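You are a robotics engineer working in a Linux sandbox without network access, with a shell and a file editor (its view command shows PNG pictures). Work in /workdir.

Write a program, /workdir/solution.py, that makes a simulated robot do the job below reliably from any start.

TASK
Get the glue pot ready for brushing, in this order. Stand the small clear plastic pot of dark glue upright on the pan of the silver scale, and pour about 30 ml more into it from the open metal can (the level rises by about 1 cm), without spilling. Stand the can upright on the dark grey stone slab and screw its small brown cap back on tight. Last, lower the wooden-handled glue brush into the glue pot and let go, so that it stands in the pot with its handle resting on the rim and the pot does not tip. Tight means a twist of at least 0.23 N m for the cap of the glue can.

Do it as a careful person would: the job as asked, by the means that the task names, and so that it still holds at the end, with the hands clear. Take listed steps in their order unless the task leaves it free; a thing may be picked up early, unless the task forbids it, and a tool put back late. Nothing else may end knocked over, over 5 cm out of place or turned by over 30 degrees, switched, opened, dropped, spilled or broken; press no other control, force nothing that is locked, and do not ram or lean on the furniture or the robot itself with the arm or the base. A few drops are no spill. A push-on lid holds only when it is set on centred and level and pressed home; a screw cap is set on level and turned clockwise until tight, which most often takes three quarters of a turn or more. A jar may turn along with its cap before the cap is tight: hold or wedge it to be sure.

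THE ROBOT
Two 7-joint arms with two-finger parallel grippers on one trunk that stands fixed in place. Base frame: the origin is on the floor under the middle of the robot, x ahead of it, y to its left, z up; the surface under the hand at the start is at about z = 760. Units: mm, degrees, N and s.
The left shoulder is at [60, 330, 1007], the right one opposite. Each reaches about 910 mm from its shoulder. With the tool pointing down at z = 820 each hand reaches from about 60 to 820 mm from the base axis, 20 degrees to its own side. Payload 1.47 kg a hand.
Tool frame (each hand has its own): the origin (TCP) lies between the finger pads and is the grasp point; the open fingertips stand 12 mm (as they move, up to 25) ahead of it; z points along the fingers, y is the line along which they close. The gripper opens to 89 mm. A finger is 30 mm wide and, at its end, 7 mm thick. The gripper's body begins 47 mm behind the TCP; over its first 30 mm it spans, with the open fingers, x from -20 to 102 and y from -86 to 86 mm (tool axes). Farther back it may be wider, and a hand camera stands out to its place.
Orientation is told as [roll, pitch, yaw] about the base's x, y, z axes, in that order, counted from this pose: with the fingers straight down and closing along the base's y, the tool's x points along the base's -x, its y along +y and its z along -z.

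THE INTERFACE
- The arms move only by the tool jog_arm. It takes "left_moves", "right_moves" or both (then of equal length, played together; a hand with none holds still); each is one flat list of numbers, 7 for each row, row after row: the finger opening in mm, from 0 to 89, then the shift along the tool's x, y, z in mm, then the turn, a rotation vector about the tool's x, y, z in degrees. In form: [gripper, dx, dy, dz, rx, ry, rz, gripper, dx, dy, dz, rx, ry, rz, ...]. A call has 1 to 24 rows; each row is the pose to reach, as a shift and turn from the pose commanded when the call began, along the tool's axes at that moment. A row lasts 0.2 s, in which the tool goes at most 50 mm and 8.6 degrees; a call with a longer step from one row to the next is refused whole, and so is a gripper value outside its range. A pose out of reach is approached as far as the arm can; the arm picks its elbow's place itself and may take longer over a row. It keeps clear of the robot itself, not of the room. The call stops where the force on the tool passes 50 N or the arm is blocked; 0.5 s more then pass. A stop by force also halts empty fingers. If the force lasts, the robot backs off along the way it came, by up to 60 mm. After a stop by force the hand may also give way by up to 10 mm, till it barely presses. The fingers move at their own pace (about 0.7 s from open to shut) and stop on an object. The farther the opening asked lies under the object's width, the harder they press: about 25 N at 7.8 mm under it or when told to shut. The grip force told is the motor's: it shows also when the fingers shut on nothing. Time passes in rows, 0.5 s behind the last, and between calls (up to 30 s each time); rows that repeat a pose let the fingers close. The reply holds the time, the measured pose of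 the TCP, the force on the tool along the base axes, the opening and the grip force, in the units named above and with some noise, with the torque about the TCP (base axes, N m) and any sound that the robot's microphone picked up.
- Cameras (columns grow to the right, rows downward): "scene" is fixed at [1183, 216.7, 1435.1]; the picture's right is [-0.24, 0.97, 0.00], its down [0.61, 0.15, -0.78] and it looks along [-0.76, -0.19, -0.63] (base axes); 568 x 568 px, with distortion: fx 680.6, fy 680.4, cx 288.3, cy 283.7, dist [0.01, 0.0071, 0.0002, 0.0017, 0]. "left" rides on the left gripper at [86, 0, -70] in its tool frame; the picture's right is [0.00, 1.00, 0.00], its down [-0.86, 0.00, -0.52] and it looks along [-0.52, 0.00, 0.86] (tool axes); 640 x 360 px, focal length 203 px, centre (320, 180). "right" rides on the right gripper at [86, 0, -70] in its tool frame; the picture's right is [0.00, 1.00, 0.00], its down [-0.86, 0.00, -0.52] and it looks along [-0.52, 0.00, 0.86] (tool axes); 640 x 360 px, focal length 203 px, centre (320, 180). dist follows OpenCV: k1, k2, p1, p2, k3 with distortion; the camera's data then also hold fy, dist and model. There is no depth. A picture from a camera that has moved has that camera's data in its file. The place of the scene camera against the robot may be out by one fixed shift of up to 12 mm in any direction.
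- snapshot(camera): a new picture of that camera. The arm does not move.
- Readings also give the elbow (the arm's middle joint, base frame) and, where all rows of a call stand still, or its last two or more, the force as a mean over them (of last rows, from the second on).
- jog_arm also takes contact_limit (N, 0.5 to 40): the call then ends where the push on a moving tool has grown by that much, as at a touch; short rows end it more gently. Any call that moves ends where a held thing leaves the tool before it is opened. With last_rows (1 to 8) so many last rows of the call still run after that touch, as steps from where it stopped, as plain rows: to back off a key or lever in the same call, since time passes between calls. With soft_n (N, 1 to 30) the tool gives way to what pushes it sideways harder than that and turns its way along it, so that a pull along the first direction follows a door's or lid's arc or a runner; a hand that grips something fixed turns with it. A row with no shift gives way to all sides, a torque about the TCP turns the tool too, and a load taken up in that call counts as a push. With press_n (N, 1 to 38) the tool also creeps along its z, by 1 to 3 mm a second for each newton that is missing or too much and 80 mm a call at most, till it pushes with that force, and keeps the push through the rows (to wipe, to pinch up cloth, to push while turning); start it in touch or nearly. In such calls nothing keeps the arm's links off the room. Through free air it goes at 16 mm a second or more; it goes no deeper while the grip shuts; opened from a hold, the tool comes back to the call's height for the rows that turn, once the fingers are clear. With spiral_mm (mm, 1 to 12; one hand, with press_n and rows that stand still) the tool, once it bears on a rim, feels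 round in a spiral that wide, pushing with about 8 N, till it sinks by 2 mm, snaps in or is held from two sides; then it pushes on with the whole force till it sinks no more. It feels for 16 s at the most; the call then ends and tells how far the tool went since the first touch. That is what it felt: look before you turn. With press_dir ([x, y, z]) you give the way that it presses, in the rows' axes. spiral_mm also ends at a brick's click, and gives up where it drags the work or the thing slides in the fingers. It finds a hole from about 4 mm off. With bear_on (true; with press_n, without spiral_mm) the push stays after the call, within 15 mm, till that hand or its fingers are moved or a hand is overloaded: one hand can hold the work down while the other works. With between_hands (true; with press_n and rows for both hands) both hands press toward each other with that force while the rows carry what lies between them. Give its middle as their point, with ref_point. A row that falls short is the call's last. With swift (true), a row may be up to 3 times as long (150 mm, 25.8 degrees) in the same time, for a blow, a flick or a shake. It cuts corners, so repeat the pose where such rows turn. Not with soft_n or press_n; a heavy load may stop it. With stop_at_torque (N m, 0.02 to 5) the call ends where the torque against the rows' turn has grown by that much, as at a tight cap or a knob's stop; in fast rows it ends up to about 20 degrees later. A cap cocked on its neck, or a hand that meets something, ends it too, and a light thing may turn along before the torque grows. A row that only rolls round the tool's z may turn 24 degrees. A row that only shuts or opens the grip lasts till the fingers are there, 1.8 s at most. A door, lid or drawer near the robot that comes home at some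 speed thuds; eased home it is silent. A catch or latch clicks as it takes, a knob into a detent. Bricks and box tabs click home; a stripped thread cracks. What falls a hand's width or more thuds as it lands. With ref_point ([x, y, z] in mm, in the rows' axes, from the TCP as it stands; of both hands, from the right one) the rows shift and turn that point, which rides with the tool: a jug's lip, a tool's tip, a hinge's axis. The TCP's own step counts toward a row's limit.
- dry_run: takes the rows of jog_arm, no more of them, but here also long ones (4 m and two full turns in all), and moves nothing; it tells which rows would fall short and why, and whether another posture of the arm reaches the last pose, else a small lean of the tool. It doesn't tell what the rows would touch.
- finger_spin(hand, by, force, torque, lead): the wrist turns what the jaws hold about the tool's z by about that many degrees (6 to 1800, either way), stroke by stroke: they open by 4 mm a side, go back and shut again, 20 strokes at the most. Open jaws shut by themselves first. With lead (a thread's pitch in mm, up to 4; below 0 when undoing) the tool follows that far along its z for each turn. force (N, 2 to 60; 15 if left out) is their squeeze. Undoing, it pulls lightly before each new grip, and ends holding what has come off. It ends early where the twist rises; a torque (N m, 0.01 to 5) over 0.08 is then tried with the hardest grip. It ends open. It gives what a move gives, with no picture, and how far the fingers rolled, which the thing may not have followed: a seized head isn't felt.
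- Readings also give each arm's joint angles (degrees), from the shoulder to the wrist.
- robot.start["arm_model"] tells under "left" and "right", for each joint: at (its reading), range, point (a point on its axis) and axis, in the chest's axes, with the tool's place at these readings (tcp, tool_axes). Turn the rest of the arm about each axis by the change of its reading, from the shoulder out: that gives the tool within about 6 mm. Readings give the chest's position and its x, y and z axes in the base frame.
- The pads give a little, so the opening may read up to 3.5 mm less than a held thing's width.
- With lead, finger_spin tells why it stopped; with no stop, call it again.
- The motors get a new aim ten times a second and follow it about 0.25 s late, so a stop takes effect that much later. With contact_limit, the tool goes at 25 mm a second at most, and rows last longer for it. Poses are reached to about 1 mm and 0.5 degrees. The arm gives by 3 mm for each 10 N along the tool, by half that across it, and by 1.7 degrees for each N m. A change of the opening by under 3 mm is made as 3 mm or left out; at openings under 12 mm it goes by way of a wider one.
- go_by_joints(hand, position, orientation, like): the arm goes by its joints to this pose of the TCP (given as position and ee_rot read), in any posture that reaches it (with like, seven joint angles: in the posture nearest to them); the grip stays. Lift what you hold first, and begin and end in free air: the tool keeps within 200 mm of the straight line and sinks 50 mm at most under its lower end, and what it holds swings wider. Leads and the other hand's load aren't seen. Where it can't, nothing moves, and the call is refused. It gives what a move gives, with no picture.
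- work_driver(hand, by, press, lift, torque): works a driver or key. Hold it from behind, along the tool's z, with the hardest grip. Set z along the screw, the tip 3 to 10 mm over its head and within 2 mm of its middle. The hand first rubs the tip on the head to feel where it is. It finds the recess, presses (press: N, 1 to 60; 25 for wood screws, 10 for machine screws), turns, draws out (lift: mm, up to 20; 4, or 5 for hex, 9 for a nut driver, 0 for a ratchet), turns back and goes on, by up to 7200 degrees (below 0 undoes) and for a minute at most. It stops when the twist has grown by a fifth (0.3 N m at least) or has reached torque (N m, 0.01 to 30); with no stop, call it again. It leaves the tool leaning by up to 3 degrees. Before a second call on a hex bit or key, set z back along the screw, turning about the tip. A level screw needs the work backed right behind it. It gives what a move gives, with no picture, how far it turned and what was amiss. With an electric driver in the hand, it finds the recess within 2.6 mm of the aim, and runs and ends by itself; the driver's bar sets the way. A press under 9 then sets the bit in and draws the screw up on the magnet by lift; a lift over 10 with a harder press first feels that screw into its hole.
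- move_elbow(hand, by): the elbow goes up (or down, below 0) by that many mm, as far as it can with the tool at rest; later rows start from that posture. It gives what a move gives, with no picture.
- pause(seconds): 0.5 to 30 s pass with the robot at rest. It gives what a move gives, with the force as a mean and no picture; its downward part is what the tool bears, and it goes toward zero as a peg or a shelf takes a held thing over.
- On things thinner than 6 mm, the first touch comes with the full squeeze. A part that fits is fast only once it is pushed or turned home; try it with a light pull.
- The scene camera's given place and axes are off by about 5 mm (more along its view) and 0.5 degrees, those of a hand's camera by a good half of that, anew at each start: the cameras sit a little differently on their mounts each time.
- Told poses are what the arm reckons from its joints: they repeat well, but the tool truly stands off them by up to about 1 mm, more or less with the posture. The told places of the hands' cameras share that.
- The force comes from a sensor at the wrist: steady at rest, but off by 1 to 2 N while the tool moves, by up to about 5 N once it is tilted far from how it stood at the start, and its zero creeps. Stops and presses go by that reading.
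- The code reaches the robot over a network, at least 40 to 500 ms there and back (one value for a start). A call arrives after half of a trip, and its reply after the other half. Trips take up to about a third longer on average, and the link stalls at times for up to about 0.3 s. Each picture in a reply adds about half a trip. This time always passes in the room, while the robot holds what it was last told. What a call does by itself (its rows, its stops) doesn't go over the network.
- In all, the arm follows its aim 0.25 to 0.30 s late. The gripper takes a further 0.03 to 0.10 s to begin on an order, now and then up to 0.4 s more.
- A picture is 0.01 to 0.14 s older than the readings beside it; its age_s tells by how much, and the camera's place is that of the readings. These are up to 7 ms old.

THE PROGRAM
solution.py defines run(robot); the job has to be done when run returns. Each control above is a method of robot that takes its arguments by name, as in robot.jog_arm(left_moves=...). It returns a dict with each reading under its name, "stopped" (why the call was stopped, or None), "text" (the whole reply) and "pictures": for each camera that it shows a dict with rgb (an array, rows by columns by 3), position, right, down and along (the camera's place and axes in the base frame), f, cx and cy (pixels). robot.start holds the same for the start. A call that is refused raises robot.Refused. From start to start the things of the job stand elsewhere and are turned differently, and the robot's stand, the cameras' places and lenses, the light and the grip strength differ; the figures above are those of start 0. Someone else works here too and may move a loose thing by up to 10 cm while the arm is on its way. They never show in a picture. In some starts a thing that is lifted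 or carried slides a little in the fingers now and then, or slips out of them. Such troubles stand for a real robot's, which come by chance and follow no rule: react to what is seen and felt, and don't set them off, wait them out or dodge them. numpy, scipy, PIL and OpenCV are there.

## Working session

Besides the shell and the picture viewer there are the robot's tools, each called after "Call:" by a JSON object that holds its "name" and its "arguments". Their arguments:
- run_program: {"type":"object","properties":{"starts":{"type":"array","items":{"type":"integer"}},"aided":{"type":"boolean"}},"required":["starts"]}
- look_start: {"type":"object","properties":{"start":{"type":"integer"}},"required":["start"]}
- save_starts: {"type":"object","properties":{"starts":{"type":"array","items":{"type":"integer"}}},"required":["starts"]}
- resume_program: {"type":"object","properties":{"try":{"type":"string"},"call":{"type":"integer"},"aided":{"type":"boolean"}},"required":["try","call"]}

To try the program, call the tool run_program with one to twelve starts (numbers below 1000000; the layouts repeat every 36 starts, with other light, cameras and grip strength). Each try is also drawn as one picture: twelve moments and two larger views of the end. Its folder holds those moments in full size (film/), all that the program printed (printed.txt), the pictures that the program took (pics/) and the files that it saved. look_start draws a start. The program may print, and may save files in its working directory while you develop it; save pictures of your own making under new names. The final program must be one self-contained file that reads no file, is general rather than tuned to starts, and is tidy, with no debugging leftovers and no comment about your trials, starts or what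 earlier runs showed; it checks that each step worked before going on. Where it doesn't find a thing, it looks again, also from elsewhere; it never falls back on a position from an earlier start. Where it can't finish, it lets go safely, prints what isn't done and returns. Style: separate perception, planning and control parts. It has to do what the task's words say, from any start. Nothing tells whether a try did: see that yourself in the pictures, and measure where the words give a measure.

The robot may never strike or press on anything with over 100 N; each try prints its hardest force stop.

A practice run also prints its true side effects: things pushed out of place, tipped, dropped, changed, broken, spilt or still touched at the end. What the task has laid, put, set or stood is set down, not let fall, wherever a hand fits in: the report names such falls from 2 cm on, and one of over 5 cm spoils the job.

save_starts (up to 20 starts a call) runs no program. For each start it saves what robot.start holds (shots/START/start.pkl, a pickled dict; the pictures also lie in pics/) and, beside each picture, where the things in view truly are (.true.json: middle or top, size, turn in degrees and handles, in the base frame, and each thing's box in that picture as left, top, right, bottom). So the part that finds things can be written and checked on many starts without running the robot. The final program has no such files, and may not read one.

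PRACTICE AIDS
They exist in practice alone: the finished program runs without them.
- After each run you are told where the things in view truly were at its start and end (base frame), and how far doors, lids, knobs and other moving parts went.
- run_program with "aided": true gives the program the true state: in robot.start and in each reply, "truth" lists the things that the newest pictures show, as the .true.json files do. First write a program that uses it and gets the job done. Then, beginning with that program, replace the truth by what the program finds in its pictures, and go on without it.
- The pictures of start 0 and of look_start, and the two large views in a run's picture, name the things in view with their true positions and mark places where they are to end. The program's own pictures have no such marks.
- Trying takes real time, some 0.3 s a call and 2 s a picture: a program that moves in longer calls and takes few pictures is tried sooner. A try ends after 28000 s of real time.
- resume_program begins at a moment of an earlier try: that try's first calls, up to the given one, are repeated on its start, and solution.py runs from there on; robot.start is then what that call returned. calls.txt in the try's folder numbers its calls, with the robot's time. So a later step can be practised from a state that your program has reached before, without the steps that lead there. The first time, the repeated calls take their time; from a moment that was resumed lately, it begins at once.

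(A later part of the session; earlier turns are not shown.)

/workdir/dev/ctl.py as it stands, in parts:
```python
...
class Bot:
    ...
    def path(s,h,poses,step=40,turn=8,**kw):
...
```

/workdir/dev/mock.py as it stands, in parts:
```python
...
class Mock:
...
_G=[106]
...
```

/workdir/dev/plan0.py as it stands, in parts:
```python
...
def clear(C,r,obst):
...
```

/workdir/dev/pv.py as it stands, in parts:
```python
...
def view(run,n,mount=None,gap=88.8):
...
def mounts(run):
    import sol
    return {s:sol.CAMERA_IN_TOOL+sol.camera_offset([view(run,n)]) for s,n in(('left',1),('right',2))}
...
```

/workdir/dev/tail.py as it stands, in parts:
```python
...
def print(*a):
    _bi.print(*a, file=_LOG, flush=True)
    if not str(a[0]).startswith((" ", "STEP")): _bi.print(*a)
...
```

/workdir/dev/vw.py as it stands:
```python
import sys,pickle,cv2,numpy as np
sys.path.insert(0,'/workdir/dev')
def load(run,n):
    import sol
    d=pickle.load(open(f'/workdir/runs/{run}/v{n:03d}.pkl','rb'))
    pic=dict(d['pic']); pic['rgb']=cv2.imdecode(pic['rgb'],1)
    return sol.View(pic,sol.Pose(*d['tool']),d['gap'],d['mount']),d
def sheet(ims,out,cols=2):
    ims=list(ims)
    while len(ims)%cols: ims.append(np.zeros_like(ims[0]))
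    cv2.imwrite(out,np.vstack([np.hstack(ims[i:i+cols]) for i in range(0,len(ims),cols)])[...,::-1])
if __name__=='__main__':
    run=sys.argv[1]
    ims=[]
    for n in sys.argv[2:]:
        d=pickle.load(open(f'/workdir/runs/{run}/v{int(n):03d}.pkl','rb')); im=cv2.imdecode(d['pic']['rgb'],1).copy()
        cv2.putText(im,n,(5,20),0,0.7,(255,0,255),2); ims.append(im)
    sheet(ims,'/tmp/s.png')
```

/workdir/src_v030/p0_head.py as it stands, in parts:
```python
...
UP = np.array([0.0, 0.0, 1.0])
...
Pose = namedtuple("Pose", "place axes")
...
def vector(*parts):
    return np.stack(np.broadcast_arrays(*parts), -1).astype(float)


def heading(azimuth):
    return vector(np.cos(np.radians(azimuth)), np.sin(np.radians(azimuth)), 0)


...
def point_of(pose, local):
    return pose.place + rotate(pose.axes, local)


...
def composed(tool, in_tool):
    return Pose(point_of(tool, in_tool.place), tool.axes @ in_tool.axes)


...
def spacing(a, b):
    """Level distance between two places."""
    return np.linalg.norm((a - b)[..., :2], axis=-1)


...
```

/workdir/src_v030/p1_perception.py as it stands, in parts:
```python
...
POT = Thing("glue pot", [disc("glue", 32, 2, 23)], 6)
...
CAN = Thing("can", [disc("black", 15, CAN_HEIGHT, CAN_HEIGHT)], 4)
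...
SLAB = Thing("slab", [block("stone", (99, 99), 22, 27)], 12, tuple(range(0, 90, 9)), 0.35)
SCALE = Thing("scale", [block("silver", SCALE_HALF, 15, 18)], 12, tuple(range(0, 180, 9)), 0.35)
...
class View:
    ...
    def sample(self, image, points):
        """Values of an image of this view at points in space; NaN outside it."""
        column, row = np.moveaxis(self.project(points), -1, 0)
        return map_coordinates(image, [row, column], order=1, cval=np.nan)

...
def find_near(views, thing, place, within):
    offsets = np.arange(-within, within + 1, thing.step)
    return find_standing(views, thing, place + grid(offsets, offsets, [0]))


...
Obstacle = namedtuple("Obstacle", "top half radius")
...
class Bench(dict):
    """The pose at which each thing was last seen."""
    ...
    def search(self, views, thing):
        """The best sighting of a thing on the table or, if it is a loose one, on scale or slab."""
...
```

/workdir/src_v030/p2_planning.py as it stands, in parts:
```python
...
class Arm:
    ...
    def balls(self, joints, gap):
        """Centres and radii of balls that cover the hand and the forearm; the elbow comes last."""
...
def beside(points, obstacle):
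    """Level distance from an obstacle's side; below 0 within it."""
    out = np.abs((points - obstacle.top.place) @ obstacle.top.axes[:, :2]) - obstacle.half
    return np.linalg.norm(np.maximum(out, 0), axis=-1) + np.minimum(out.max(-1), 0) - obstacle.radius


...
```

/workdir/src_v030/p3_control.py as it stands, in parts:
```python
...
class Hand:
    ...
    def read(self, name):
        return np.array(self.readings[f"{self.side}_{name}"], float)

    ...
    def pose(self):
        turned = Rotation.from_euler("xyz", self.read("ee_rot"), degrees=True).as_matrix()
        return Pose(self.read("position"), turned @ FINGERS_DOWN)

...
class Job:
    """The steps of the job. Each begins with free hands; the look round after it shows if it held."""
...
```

View /tmp/s.png

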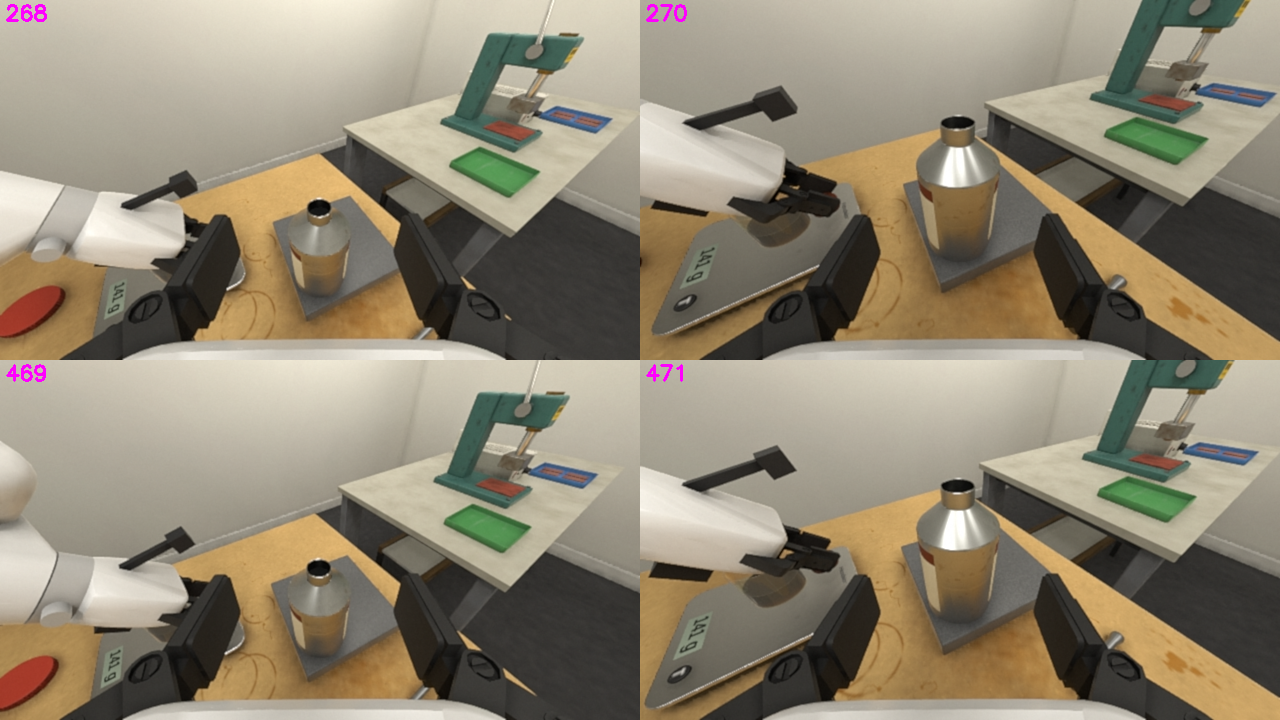

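```bash
cd /workdir; python dev/pv.py 032_start31416 581 582 652 653; sed -n 80,140p dev/mock.py; sed -n 525,560p runs/032_start31416/calls.txt | tr '\n' ';'
```

```text
    r=_ns(s); M.tag=r.__name__ if r else 'end'; return r
Job.next_step=ns
_br=sol.best_route; rooms=[]
def br(*a,**k): r=_br(*a,**k); rooms.append((sys._getframe(1).f_code.co_name[5:],r.room)); return r
sol.best_route=br
_pc=sol.plan_can
def pc(*a): r=_pc(*a); rooms.append(('az',r[1].azimuth)); return r
sol.plan_can=pc
if __name__=='__main__':
  warnings.simplefilter('ignore')
  for n in eval(sys.argv[1]):
    M=Mock(n); rooms.clear(); t0=time.time(); run(M)
    print(n,f't{M.t:.0f}',' '.join(f'{k[-5:]}{np.array(v)}' for k,v in M.log.items() if k not in('start','end')),'|',' '.join(f'{k} {r:.0f}' for k,r in rooms if k!='rest' or r<30),f'{time.time()-t0:.0f}s',flush=True)
525 973.1 s snapshot;526 973.3 s snapshot;527 974.9 s jog_arm;528 976.5 s jog_arm;529 993.8 s jog_arm;530 995.4 s jog_arm;531 997.5 s jog_arm;532 1000.1 s jog_arm;533 1003.0 s jog_arm;534 1004.4 s jog_arm;535 1005.6 s jog_arm;536 1006.8 s jog_arm;537 1008.8 s jog_arm;538 1010.5 s jog_arm;539 1016.9 s go_by_joints;540 1022.3 s jog_arm;541 1023.6 s jog_arm;542 1024.8 s jog_arm;543 1027.0 s jog_arm;544 1028.1 s jog_arm;545 1029.5 s jog_arm;546 1031.6 s jog_arm;547 1032.8 s jog_arm;548 1038.0 s go_by_joints;549 1038.2 s snapshot;550 1038.4 s snapshot;551 1041.2 s go_by_joints;552 1043.8 s go_by_joints;553 1043.9 s snapshot;554 1044.2 s snapshot;555 1046.9 s go_by_joints;556 1048.8 s go_by_joints;557 1049.0 s snapshot;558 1049.2 s snapshot;559 1051.3 s go_by_joints;560 1057.7 s go_by_joints;
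```

View /tmp/s.png

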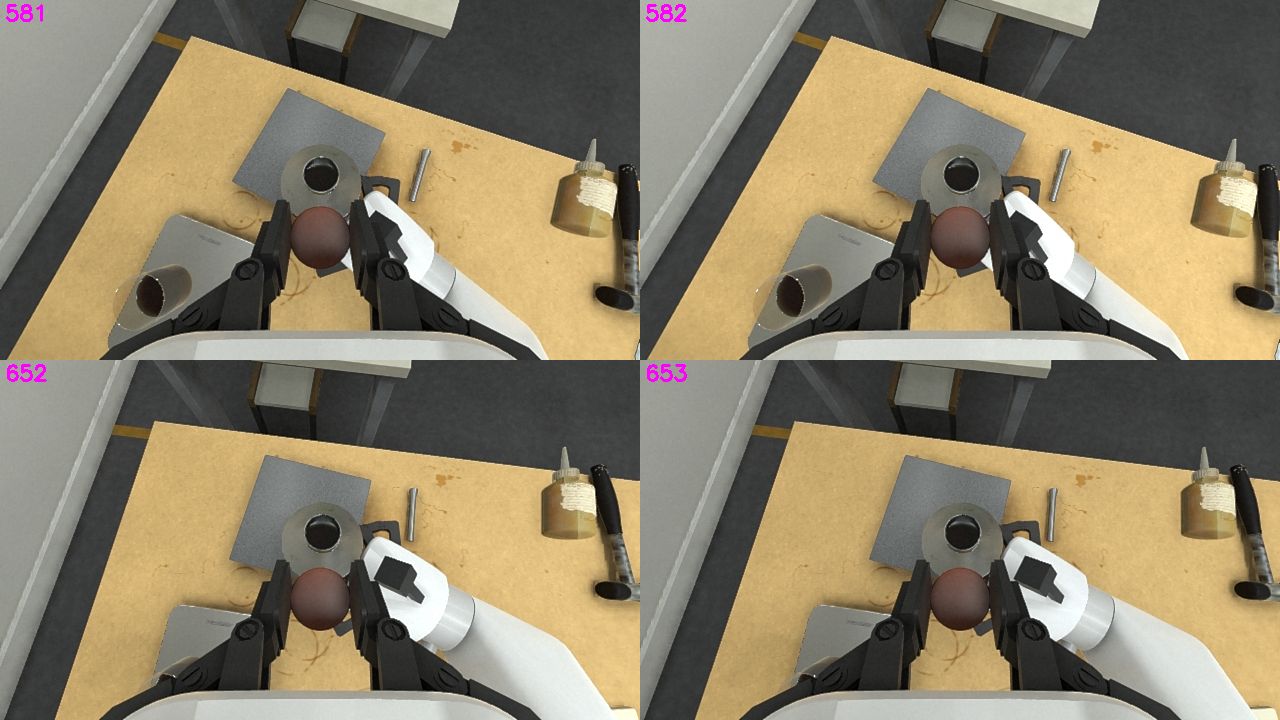

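```bash
cd /workdir; python - <<'EOF'
import sys; sys.path.insert(0,'dev')
from pv import *; import sol
np.set_printoptions(precision=1,suppress=True)
run='032_start31416'; m=mounts(run)
ims=[]
for n in (582,653):
    v=view(run,n,m['left'],36.5); s=sol.find_near([v],sol.CAN,np.array([770,73,790.]),48); print(n,s.pose.place,round(s.score,2),v.place)
    c=s.pose.place+166*sol.UP
    g=np.stack(np.meshgrid(np.arange(-30,30,.125),np.arange(30,-30,-.125)),-1); P=c+np.dstack([g,np.zeros(g.shape[:2])])
    im=np.dstack([v.sample(v.rgb[...,k],P) for k in range(3)]); im=(255*(im/255).clip(0,1)**.6).astype(np.uint8).copy()
    cv2.circle(im,(240,240),120,(255,0,255),1); ims.append(im)
    cu=(255*np.nan_to_num(v.sample(v.cues['black'],P))).astype(np.uint8); cu=np.dstack([cu]*3).copy(); cv2.circle(cu,(240,240),120,(255,0,255),1); ims.append(cu)
sheet(ims,'/tmp/s.png',2)
EOF
```

```text
582 [771.4  73.8 790. ] 0.79 [ 736.    62.1 1125.4]
653 [771.1  74.1 790. ] 0.77 [ 732.5   71.7 1123.5]
```

View /tmp/s.png

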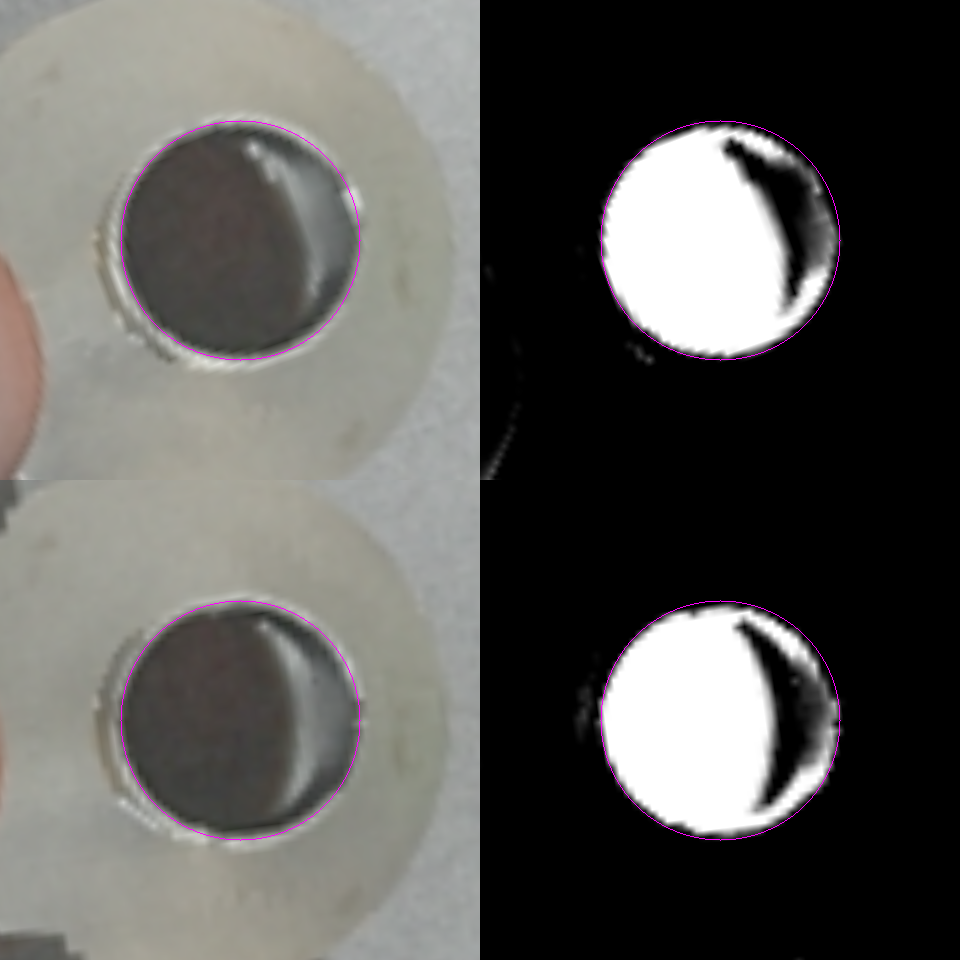

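```bash
cd /workdir; ls -d runs/*/log.txt | wc -l; grep -l "press_n" runs/02[3-9]*/log.txt runs/03*/log.txt; grep -c stop_at_torque runs/02[3-9]*/log.txt | grep -v ":0" | wc -l; for f in $(grep -l "press_n" runs/02[3-9]*/log.txt runs/03*/log.txt); do echo == $f; grep -B2 "press_n" $f | sed 's/q\[[^]]*\]//' | cut -c1-210; done | head -70
```

```text
59
runs/023_start61/log.txt
runs/023_start62/log.txt
runs/023_start63/log.txt
runs/023_start64/log.txt
runs/023_start65/log.txt
runs/023_start66/log.txt
runs/023_start67/log.txt
runs/023_start68/log.txt
runs/023_start70/log.txt
runs/023_start71/log.txt
runs/025_start73/log.txt
runs/025_start74/log.txt
runs/025_start75/log.txt
runs/025_start76/log.txt
runs/025_start77/log.txt
runs/025_start78/log.txt
runs/025_start79/log.txt
runs/025_start81/log.txt
runs/025_start82/log.txt
runs/025_start83/log.txt
runs/025_start84/log.txt
runs/027_start74/log.txt
runs/028_start74/log.txt
runs/029_start85/log.txt
runs/029_start86/log.txt
runs/029_start87/log.txt
runs/029_start88/log.txt
runs/029_start89/log.txt
runs/029_start90/log.txt
runs/029_start91/log.txt
runs/029_start93/log.txt
runs/029_start94/log.txt
runs/029_start95/log.txt
38
== runs/023_start61/log.txt
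  140 t208 jog l [736.2  -7.4 996.3]  F[0.5 0.  0.5] Tz -0.02,0.26 gap 36.8/27.7   
  141 t209 jog l [736.2  -7.7 985.9]  F[ 0.1 -0.2  1.1] Tz -0.02,0.3 gap 36.8/27.9 {'contact_limit': 4} stopped in row 5 (left hand): the force on the tool changed by as much as was asked; the commanded pose no
  142 t217 jog l [735.4  -8.7 975.8]  F[1.  0.6 1.2] Tz -0.02,0.16 gap 36.8/28.3 {'press_n': 8} stopped in row 3 (left hand): it sank and bears again, or is held from two sides; the commanded pose is now th 
== runs/023_start62/log.txt
  145 t216 jog l [746.8  19.6 995.3]  F[-0.4  0.  -0.6] Tz -0.02,-0.02 gap 36.4/25.5   
  146 t218 jog l [747.6  20.4 987.6]  F[ 0.2 -0.2  0.4] Tz -0.01,0.08 gap 36.4/26.2 {'contact_limit': 4} stopped in row 5 (left hand): the force on the tool changed by as much as was asked; the commanded pose n
  147 t225 jog l [747.6  21.1 977.5]  F[-0.7 -0.2  0.6] Tz -0.01,0.02 gap 36.4/26.0 {'press_n': 8} stopped in row 3 (left hand): it sank and bears again, or is held from two sides; the commanded pose is now th 
== runs/023_start63/log.txt
  154 t259 jog l [716.2 -91.8 997.2]  F[-0.2  0.4  1.2] Tz -0.11,-0.22 gap 36.4/28.4   
  155 t260 jog l [715.8 -91.8 986.4]  F[-0.6  0.8  1.9] Tz -0.11,-0.17 gap 36.4/27.5 {'contact_limit': 4} stopped in row 5 (left hand): the force on the tool changed by as much as was asked; the commanded pose 
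  156 t266 jog l [715.8 -90.1 976.8]  F[-0.4 -0.4  1.6] Tz -0.11,-0.19 gap 36.4/27.3 {'press_n': 8} stopped in row 3 (left hand): it sank and bears again, or is held from two sides; the commanded pose is now th
== runs/023_start64/log.txt
  210 t324 jog l [731.7 -28.8 997.5]  F[-0.4  1.   0.1] Tz -0.08,0.12 gap 36.8/27.8   
  211 t325 jog l [732.7 -29.6 987.4]  F[-0.4  1.   0.5] Tz -0.13,0.18 gap 36.8/28.2 {'contact_limit': 4} stopped in row 6 (left hand): the force on the tool changed by as much as was asked; the commanded pose n
  212 t328 jog l [731.8 -29.  976.6]  F[-0.5  1.3 -0.1] Tz -0.13,0.21 gap 36.8/27.9 {'press_n': 8} stopped in row 3 (left hand): it sank and bears again, or is held from two sides; the commanded pose is now th 
== runs/023_start65/log.txt
  157 t213 jog l [709.9 -29.8 995.2]  F[-0.1  0.3 -0.3] Tz -0.04,0.75 gap 36.3/27.4   
  158 t214 jog l [709.9 -29.4 986.5]  F[0.2 0.3 0.8] Tz -0.02,0.64 gap 36.3/27.4 {'contact_limit': 4} stopped in row 5 (left hand): the force on the tool changed by as much as was asked; the commanded pose now 
  159 t220 jog l [711.7 -28.8 976.6]  F[-0.6  0.  -0.1] Tz 0.0,0.68 gap 36.3/27.9 {'press_n': 8} stopped in row 3 (left hand): it sank and bears again, or is held from two sides; the commanded pose is now th 
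== runs/023_start66/log.txt
  136 t202 jog l [709.6 -15.7 996.3]  F[-0.5 -0.3  0. ] Tz 0.03,0.1 gap 36.4/28.2   
  137 t204 jog l [709.3 -15.8 986.2]  F[-0.6 -0.1  0.9] Tz 0.03,0.03 gap 36.4/28.2 {'contact_limit': 4} stopped in row 5 (left hand): the force on the tool changed by as much as was asked; the commanded pose no
  138 t208 jog l [709.5 -16.8 976.4]  F[-1.5 -0.1 -0.1] Tz 0.02,0.07 gap 36.4/27.5 {'press_n': 8} stopped in row 3 (left hand): it sank and bears again, or is held from two sides; the commanded pose is now th 
== runs/023_start67/log.txt
  132 t195 jog l [710.8 -53.7 996.8]  F[ 0.1 -0.4 -0.3] Tz 0.05,-0.06 gap 36.8/27.9   
  133 t197 jog l [711.8 -53.  986.6]  F[ 0.7 -0.1  1. ] Tz 0.02,-0.09 gap 36.8/27.5 {'contact_limit': 4} stopped in row 5 (left hand): the force on the tool changed by as much as was asked; the commanded pose n
  134 t204 jog l [711.3 -51.4 976.6]  F[ 0.5 -0.2  0.5] Tz 0.01,-0.01 gap 36.8/27.8 {'press_n': 8} stopped in row 3 (left hand): it sank and bears again, or is held from two sides; the commanded pose is now th 
== runs/023_start68/log.txt
  142 t266 jog l [771.1  12.6 996.3]  F[0.  1.  0.7] Tz -0.13,-0.12 gap 36.8/24.7   
  143 t268 jog l [771.1  12.3 986.1]  F[0.2 0.8 1.4] Tz -0.12,-0.15 gap 36.8/24.8 {'contact_limit': 4} stopped in row 5 (left hand): the force on the tool changed by as much as was asked; the commanded pose now
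  144 t275 jog l [772.7  14.1 976.5]  F[-0.8  0.3  1.2] Tz -0.16,-0.15 gap 36.8/24.2 {'press_n': 8} stopped in row 3 (left hand): it sank and bears again, or is held from two sides; the commanded pose is now th
== runs/023_start70/log.txt
  146 t278 jog l [716.3 -14.3 996.9]  F[-0.6 -0.1 -0.1] Tz 0.01,-0.01 gap 36.7/28.2   
  147 t280 jog l [716.  -14.5 986.7]  F[-0.8 -0.5  0.6] Tz 0.0,-0.06 gap 36.7/27.9 {'contact_limit': 4} stopped in row 5 (left hand): the force on the tool changed by as much as was asked; the commanded pose no
  148 t298 jog l [717.9 -14.8 976.7]  F[-0.3  1.2  8.3] Tz -0.03,0.12 gap 36.7/27.5 {'press_n': 8}  
== runs/023_start71/log.txt
  144 t202 jog l [669.4  30.5 996. ]  F[ 0.4 -0.4 -0.9] Tz 0.05,0.04 gap 36.7/23.4   
  145 t203 jog l [669.   30.2 986.4]  F[ 0.5 -0.3  0.4] Tz 0.07,0.02 gap 36.7/22.8 {'contact_limit': 4} stopped in row 5 (left hand): the force on the tool changed by as much as was asked; the commanded pose no
  146 t212 jog l [670.5  32.8 977.4]  F[-0.2 -0.5  0. ] Tz 0.07,0.04 gap 36.7/23.3 {'press_n': 8} stopped in row 3 (left hand): it sank and bears again, or is held from two sides; the commanded pose is now th 
== runs/025_start73/log.txt
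  142 t242 jog l [733.1 -33.9 997.4]  F[-0.1 -0.4 -0.9] Tz 0.02,-0.04 gap 36.7/27.8   
  143 t244 jog l [733.5 -33.9 986.7]  F[-0.6 -0.3  0. ] Tz 0.01,-0.11 gap 36.7/27.3 {'contact_limit': 4} stopped in row 5 (left hand): the force on the tool changed by as much as was asked; the commanded pose n
  144 t250 jog l [734.8 -32.9 976.6]  F[-1.1 -1.1 -0.4] Tz 0.02,-0.11 gap 36.7/27.8 {'press_n': 8} stopped in row 3 (left hand): it sank and bears again, or is held from two sides; the commanded pose is now th 
== runs/025_start74/log.txt
  142 t210 jog l [705.2 -54.6 997.1]  F[ 0.2 -0.2 -0.1] Tz 0.01,-0.11 gap 36.9/25.1   
  143 t212 jog l [705.  -54.6 986.1]  F[-0.9 -0.2  0.4] Tz 0.02,-0.16 gap 36.9/25.7 {'contact_limit': 4} stopped in row 5 (left hand): the force on the tool changed by as much as was asked; the commanded pose n
  144 t216 jog l [706.  -55.3 975.8]  F[-0.4  0.1  0.1] Tz 0.03,-0.12 gap 36.9/25.8 {'press_n': 8} stopped in row 3 (left hand): it sank and bears again, or is held from two sides; the commanded pose is now th 
== runs/025_start75/log.txt
  161 t266 jog l [729.1 -33.2 997. ]  F[-0.1 -0.1  0. ] Tz 0.0,0.07 gap 36.8/27.5   
  162 t268 jog l [728.9 -32.7 987.1]  F[-0.2  0.1  0.8] Tz 0.0,0.07 gap 36.8/28.3 {'contact_limit': 4} stopped in row 4 (left hand): the force on the tool changed by as much as was asked; the commanded pose now
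  163 t274 jog l [730.6 -31.4 977.2]  F[-0.9 -0.1  0.1] Tz -0.02,0.05 gap 36.8/27.6 {'press_n': 8} stopped in row 3 (left hand): it sank and bears again, or is held from two sides; the commanded pose is now th 
== runs/025_start76/log.txt
  148 t246 jog l [741.8 -10.7 997.2]  F[ 0.5 -0.9 -1.2] Tz 0.05,0.09 gap 36.7/27.0   
  149 t247 jog l [741.6 -11.  986.5]  F[ 0.9 -0.9 -0.3] Tz 0.04,0.09 gap 36.7/26.9 {'contact_limit': 4} stopped in row 5 (left hand): the force on the tool changed by as much as was asked; the commanded pose no
  150 t251 jog l [742.3 -11.6 976.6]  F[ 1.  -0.5 -0.5] Tz 0.07,0.11 gap 36.7/26.7 {'press_n': 8} stopped in row 3 (left hand): it sank and bears again, or is held from two sides; the commanded pose is now th 
== runs/025_start77/log.txt
  149 t220 jog l [700.9 -20.6 995.7]  F[2.3 1.9 0.5] Tz -0.23,0.03 gap 36.8/19.6   
  150 t222 jog l [700.7 -21.4 986.3]  F[2.3 2.1 1.8] Tz -0.21,-0.01 gap 36.8/20.2 {'contact_limit': 4} stopped in row 5 (left hand): the force on the tool changed by as much as was asked; the commanded pose now
  151 t228 jog l [702.4 -20.4 976.3]  F[1.5 2.1 1.9] Tz -0.26,0.04 gap 36.8/20.0 {'press_n': 8} stopped in row 3 (left hand): it sank and bears again, or is held from two sides; the commanded pose is now th 
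== runs/025_start78/log.txt
  134 t232 jog l [692.5 -20.3 996.5]  F[ 0.  -0.3  0.1] Tz 0.09,-0.08 gap 36.4/28.0   
  135 t234 jog l [692.1 -20.3 985.5]  F[0.  0.6 1.1] Tz 0.05,-0.02 gap 36.4/27.2 {'contact_limit': 4} stopped in row 5 (left hand): the force on the tool changed by as much as was asked; the commanded pose now 
  136 t240 jog l [693.5 -20.9 975.8]  F[ 0.1 -0.8  0.8] Tz 0.07,-0.09 gap 36.4/27.9 {'press_n': 8} stopped in row 3 (left hand): it sank and bears again, or is held from two sides; the commanded pose is now th 
== runs/025_start79/log.txt
  245 t380 jog l [723.2 -23.7 996.5]  F[-0.5  0.2 -0.6] Tz -0.02,-0.1 gap 36.3/23.8   
  246 t382 jog l [723.4 -23.2 986.1]  F[0.  0.4 0.6] Tz -0.03,-0.15 gap 36.3/23.4 {'contact_limit': 4} stopped in row 5 (left hand): the force on the tool changed by as much as was asked; the commanded pose now
  247 t387 jog l [725.1 -22.8 976.3]  F[ 0.  -0.8 -0.2] Tz -0.01,-0.2 gap 36.3/24.1 {'press_n': 8} stopped in row 3 (left hand): it sank and bears again, or is held from two sides; the commanded pose is now th 
== runs/025_start81/log.txt
  145 t223 jog l [698.8 -80.9 997.3]  F[ 0.2  0.2 -0.2] Tz 0.01,0.01 gap 36.4/28.0   grep: runs/03*/log.txt: No such file or directory
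grep: runs/03*/log.txt: No such file or directory
```

```bash
cd /workdir; for d in runs/030* runs/032*; do python - $d <<'EOF'
import sys
L=[l.split() for l in open(sys.argv[1]+'/calls.txt')]
t=[float(l[1]) for l in L]; k=[l[3] for l in L]
out=[]
for i in range(6,len(L)-6):
    if k[i]==k[i+1]=='snapshot' and k[i-1]==k[i-2]==k[i-3]==k[i-4]==k[i-5]=='jog_arm' and k[i-6]=='snapshot':
        out.append([round(t[j]-t[j-1],1) for j in range(i+2,i+7)])
print(sys.argv[1][5:],out)
EOF
done
```

```text
030_start100 [[1.6, 1.6, 17.3, 1.0, 1.2], [1.4, 1.7, 9.1, 2.6, 1.0]]
030_start101 [[1.8, 2.1, 2.8, 1.1, 2.4]]
030_start102 [[0.6, 5.7, 2.3, 0.9, 2.0], [2.4, 1.7, 5.8, 2.7, 1.1]]
030_start103 [[0.4, 5.5, 2.2, 0.8, 1.8], [1.5, 1.6, 5.7, 3.4, 1.0]]
030_start104 [[0.1, 0.2, 4.4, 0.4, 0.1], [1.5, 1.4, 4.1, 2.6, 1.0]]
030_start105 [[0.5, 5.7, 2.3, 0.9, 1.7], [1.6, 2.2, 2.7, 1.4, 2.3]]
030_start106 [[2.0, 1.9, 3.3, 2.9, 1.4]]
030_start107 [[0.4, 5.5, 2.3, 0.8, 1.8], [1.5, 1.6, 6.4, 3.4, 1.9]]
030_start123 [[0.3, 5.5, 2.2, 0.8, 1.8], [1.5, 1.6, 4.4, 2.6, 1.0]]
030_start97 [[1.7, 1.6, 9.2, 2.6, 1.1]]
030_start98 [[2.4, 1.8, 6.4, 2.7, 1.2]]
030_start99 [[1.5, 1.7, 17.9, 2.7, 1.4]]
032_start1045 [[0.5, 5.6, 2.3, 0.9, 1.9], [1.5, 1.8, 8.8, 2.6, 1.1]]
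032_start108 [[0.5, 5.6, 2.4, 0.9, 1.8], [1.6, 1.7, 18.1, 2.6, 1.6]]
032_start2210 [[0.3, 5.5, 2.1, 0.8, 1.8], [1.5, 1.6, 6.0, 2.6, 0.9]]
032_start271828 [[1.8, 2.3, 2.9, 1.2, 2.6]]
032_start31416 [[0.4, 5.5, 2.3, 0.9, 1.8], [1.6, 1.6, 17.3, 1.6, 2.1], [1.6, 1.5, 5.6, 2.8, 1.0]]
032_start3391 [[1.8, 1.8, 11.4, 2.8, 1.1]]
032_start4508 [[0.6, 5.7, 2.3, 0.9, 2.0], [1.7, 1.7, 4.4, 2.7, 1.2]]
032_start5677 [[1.9, 1.8, 5.2, 2.8, 1.2]]
032_start6842 [[0.3, 5.5, 2.3, 0.8, 1.8], [1.5, 1.4, 8.4, 2.6, 1.0]]
032_start7919 [[0.2, 5.5, 2.2, 0.9, 1.9], [1.5, 1.6, 4.3, 3.4, 1.1]]
032_start8024 [[0.4, 5.6, 0.9, 1.8, 1.3], [1.5, 1.5, 3.1, 2.7, 1.1]]
032_start9157 [[1.6, 1.8, 8.2, 3.3, 1.0]]
```

```bash
cd /workdir; cat > dev/seat.py <<'EOF'
import re,glob,sys,numpy as np
np.set_printoptions(precision=1,suppress=True)
num=lambda s:np.array([float(x) for x in re.findall(r'-?\d+\.?\d*',s)])
R=[]
for f in sorted(sum((glob.glob(f'runs/{p}*/log.txt') for p in sys.argv[1:]),[])):
    L=open(f).read().splitlines()
    for i,l in enumerate(L):
        if ' v' in l and ' cap at' in l and i+3<len(L) and ' can at' in L[i+1] and 'L790' in L[i+1]:
            az=None
            J=[x for x in L[i+2:i+6] if ' jog l' in x][:3]
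            if len(J)<3: continue
            P=[num(re.search(r'jog l \[([^\]]*)\]',x).group(1)) for x in J]; T=[int(re.search(r' t(\d+)',x).group(1)) for x in J]
            prev=[x for x in L[:i] if ' jog l' in x][-1]; H=num(re.search(r'jog l \[([^\]]*)\]',prev).group(1))
            d=(P[0]-H)[:2]; d/=np.linalg.norm(d); sp='press_n' in J[2]
            e=(P[2] if sp else P[1])-P[0]; o=np.array([e[:2]@d,e[:2]@[-d[1],d[0]]])
            err=lambda x:(num(re.search(r'err \[([^\]]*)\]',x).group(1)) if 'err' in x else None)
            print(f[5:-8],'spiral' if sp else 'direct',T[2]-T[1] if sp else 0,o,'z',P[1][2],P[2][2] if sp else '',err(l),err(L[i+1])); R.append(o)
R=np.array(R); print(R.mean(0),R.std(0),len(R))
EOF
python dev/seat.py 023 025 029
```

```text
023_start61 spiral 8 [-1.  -1.1] z 985.9 975.8 None None
023_start62 spiral 7 [1.2 1.2] z 987.6 977.5 None None
023_start63 spiral 6 [-0.5  1.7] z 986.4 976.8 None None
023_start64 spiral 3 [ 0.2 -0.2] z 987.4 976.6 None None
023_start65 spiral 6 [1.7 1.2] z 986.5 976.6 None None
023_start66 spiral 4 [ 0.1 -1.1] z 986.2 976.4 None None
023_start67 spiral 7 [-0.1  2.4] z 986.6 976.6 None None
023_start68 spiral 7 [1.9 1. ] z 986.1 976.5 None None
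023_start69 direct 0 [0.3 0.2] z 976.7  None None
023_start70 spiral 18 [ 1.6 -0.6] z 986.7 976.7 None None
023_start71 spiral 9 [1.5 2. ] z 986.4 977.4 None None
023_start72 direct 0 [ 0.5 -0.2] z 977.1  None None
025_start73 spiral 6 [1.9 0.6] z 986.7 976.6 None None
025_start74 spiral 4 [ 0.7 -0.8] z 986.1 975.8 None None
025_start75 spiral 6 [1.8 1.6] z 987.1 977.2 None None
025_start76 spiral 4 [ 0.6 -0.8] z 986.5 976.6 None None
025_start77 spiral 6 [1.4 0.5] z 986.3 976.3 None None
025_start78 spiral 6 [ 0.9 -0.8] z 985.5 975.8 None None
025_start79 spiral 5 [1.7 1.2] z 986.1 976.3 None None
025_start80 direct 0 [-0.1 -0.1] z 975.9  None None
025_start81 spiral 6 [2.1 0.9] z 986.5 977.0 None None
025_start82 spiral 4 [ 0.9 -0.2] z 985.0 974.4 None None
025_start83 spiral 6 [-1. -0.] z 985.5 976.2 None None
025_start84 spiral 5 [0.9 0.2] z 987.9 978.0 None None
029_start85 spiral 7 [1.4 1.1] z 985.2 975.5 None None
029_start86 spiral 2 [0.2 0.3] z 985.8 976.0 None None
029_start87 spiral 18 [-0.3  0.2] z 986.7 976.5 None None
029_start88 spiral 18 [2.1 3.8] z 989.5 988.1 None None
029_start88 spiral 6 [0.  1.2] z 986.8 977.0 None None
029_start89 spiral 18 [-0.2 -0.4] z 987.2 977.1 None None
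029_start90 spiral 7 [ 1.2 -1.6] z 987.4 977.7 None None
029_start91 spiral 7 [-1.9 -2.6] z 985.9 976.3 None None
029_start92 direct 0 [1. 1.] z 976.8  None None
029_start93 spiral 6 [1.6 1.3] z 986.4 976.5 None None
029_start94 spiral 5 [-1.1  2. ] z 985.7 976.3 None None
029_start95 spiral 4 [-0.6  0.8] z 986.7 977.0 None None
029_start96 direct 0 [0.2 0.2] z 976.7  None None
[0.6 0.4] [1.  1.2] 37
```

```bash
cd /workdir; grep -m1 -B8 -A12 "press_n" runs/029_start88/log.txt | sed 's/q\[[^]]*\]//' | cut -c1-190; grep -B1 -A3 "press_n" runs/029_start87/log.txt | sed 's/q\[[^]]*\]//' | cut -c1-190
```

```text
  140 t230 jog r [676.3 -76.2 845.2]  F[-1.1 -4.7 -0.1] Tz 0.0,0.74 gap 84.3/27.7   
   route leave room 7 
  141 t233 jog l [ 614.6   40.4 1016. ]  F[-0.1 -0.3  1.1] Tz 0.02,0.77 gap 36.4/27.1   
  142 t235 jog l [ 629.7  -82.2 1016.7]  F[-0.1 -0.2  1.2] Tz 0.02,0.73 gap 36.7/27.0   
   v143 n1 L986 p400 cap at [632.5 -81.1 993.7] az 0 score 0.83
   v144 n1 L790 p625 can at [683.6 -76.8 873. ] az 0 score 0.88
  145 t238 jog l [681.2 -78.9 996.8]  F[-0.2  0.1  1.1] Tz -0.01,0.72 gap 36.7/27.5   
  146 t239 jog l [682.  -78.4 989.5]  F[0.2 0.  1.9] Tz -0.01,0.66 gap 36.7/27.7 {'contact_limit': 4} stopped in row 4 (left hand): the force on the tool changed by as much as was asked; the
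  147 t257 jog l [683.1 -75.  988.1]  F[-4.1  0.   9.1] Tz -0.03,0.76 gap 36.7/27.8 {'press_n': 8}  
Setback: the cap hasn't gone over the neck.
  148 t259 jog l [683.3 -74.7 990.8]  F[-0.2  0.   1.3] Tz -0.01,0.77 gap 36.7/27.5   
While clearing the hands: the left hand didn't get there: it fell short.
  149 t260 jog l [ 628.5  -82.7 1016.2]  F[-0.2 -0.1  1.1] Tz 0.02,0.78 gap 36.7/27.2   
  150 t264 jog l [ 614.6   40.1 1015.2]  F[-0.1  0.2  1.3] Tz -0.01,0.78 gap 36.7/27.5   
  151 t267 jog l [472.9 111.5 834.6]  F[-0.3  0.1  1.2] Tz 0.01,0.7 gap 36.7/27.6   
  152 t268 jog r [676.2 -76.3 845.2]  F[-1.1 -4.9 -0.6] Tz 0.01,0.77 gap 88.7/0.1   
  153 t270 jog r [616.3 -74.8 845.6]  F[-1.6 -4.8 -0.5] Tz 0.0,0.77 gap 88.7/0.1   
  154 t271 jog r [615.6 -73.8 900. ]  F[-1.4 -5.   0.1] Tz 0.01,0.78 gap 88.7/0.1   
  155 t272 jog r [566.3 -72.4 955.4]  F[-1.2 -4.8 -0.4] Tz 0.01,0.75 gap 88.7/0.1   
  156 t274 jog r [ 566.2  -73.6 1050.7]  F[-1.3 -4.8 -0.7] Tz 0.0,0.75 gap 88.7/0.0   
   route enter room 44 
  139 t193 jog l [679.3 -99.  986.7]  F[ 0.4 -0.5  0.2] Tz 0.03,0.02 gap 37.0/27.9 {'contact_limit': 4} stopped in row 5 (left hand): the force on the tool changed by as much as was asked; t
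  140 t211 jog l [679.2 -98.7 976.5]  F[ 0.9 -0.1  7.9] Tz -0.03,0.0 gap 37.0/27.3 {'press_n': 8}  
  141 t214 jog l [680.9 -93.8 975.8]  F[ 1.8 -1.8  6.7] Tz 0.02,-0.04 gap 37.0/27.2 {'stop_at_torque': 0.28}  
  142 t215 jog l [680.9 -93.9 975.7]  F[ 0.3 -0.8  0. ] Tz 0.03,0.02 gap 47.9/0.1   
  143 t218 jog l [678.6 -98.9 969.7]  F[ 0.4 -0.9 -0.6] Tz 0.07,0.06 gap 47.9/0.0   
```

```bash
cd /workdir; cat > dev/mock2.py <<'EOF'
"""Clearances of hands and loads from the things on the bench, on the kinematic stand-in."""
import sys; sys.path.insert(0,'/workdir/dev')
import mock; from mock import *
J=[None]; C={}
_init=Job.__init__
def init(s,r): _init(s,r); J[0]=s
Job.__init__=init
def dist(pts,o):
    a,b=beside(pts,o),pts[...,2]-o.top.place[2]
    return np.hypot(np.maximum(a,0),np.maximum(b,0))+np.minimum(np.maximum(a,b),0)
ring=lambda r,z:heading(np.arange(0,360,30.))*r+z*UP
SH={'cap':np.vstack([ring(18.5,0),ring(18.5,15)]),'brush':vector(np.arange(-31,140,10.),0,0),'glue pot':np.vstack([ring(34,0),ring(34,62)]),
    'can':np.vstack([ring(43,0),ring(43,60),ring(43,125),ring(16,166)])}
_check=Mock.check
def check(s,h):
    _check(s,h); job=J[0]
    if job is None or POT not in job.bench: return
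    hand=job.left if h=='left' else job.right; B=job.bench
    st=[f.f_code.co_name for f in (sys._getframe(k) for k in range(1,9))] if False else None
    c,r=s.H[h].arm.balls(s.q[h][None],s.gap[h])
    for thing in (POT,CAN,SCALE,SLAB):
        if thing not in B: continue
        obs=[Obstacle(Pose(point_of(B[t],top),B[t].axes),half,rad) for t,top,half,rad in Bench.BULK if t is thing]
        mine=(s.tag=='stand_pot' and thing is POT) or (thing is CAN and (s.tag=='top_up' and h=='right' or s.tag=='cap_can' and (h=='right' or s.pose(h).place[2]>950)))
        def note(w,d):
            k=(s.tag,h[0],w,thing.name); C[k]=min(C.get(k,(999,)),(round(d),tuple(s.pose(h).place.round())))
        if not mine and not (thing is CAN and s.tag=='top_up'): note('hand',min((dist(c[0],o)-r).min() for o in obs))
        if hand.load and not mine:
            nm=hand.load.thing.name; P=point_of(composed(s.pose(h),hand.in_tool),SH[nm])
            if nm=='brush' and thing in(POT,SCALE) and spacing(P[0],B[POT].place)<26: continue
            if (nm,thing) in(('glue pot',SCALE),('can',SLAB)): continue
            note(nm,min(dist(P,o).min() for o in obs))
            if nm=='cap' and thing is POT: note('cap level',beside(P,obs[0]).min())
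Mock.check=check
if __name__=='__main__':
  warnings.simplefilter('ignore')
  for n in eval(sys.argv[1]):
    sol.RANDOM=np.random.default_rng(n+1000*int(sys.argv[2])); mock._G[0]=106
    mock.M=M=Mock(n); rooms.clear(); C.clear(); J[0]=None; run(M)
    print(n,'can',J[0].bench[CAN].place[:2],' '.join(f'{k} {r:.0f}' for k,r in rooms if k in('cap','brace','capping')),'|','; '.join(f'{" ".join(k)} {v[0]}' for k,v in C.items() if v[0]<(40 if k[2]=='cap level' else 20 if k[3] in('glue pot','can') else 6)),flush=True)
EOF
nproc; (OMP_NUM_THREADS=1 python dev/mock2.py "range(0,36,2)" 1 > /tmp/m0.txt 2>&1 & OMP_NUM_THREADS=1 python dev/mock2.py "range(1,36,2)" 1 > /tmp/m1.txt 2>&1; wait); cat /tmp/m0.txt /tmp/m1.txt | grep -v "^Done"
```

```text
2
Still running in the background as job /tmp/bash_jobs.1000/35286a7ecada (pid 12874).
```

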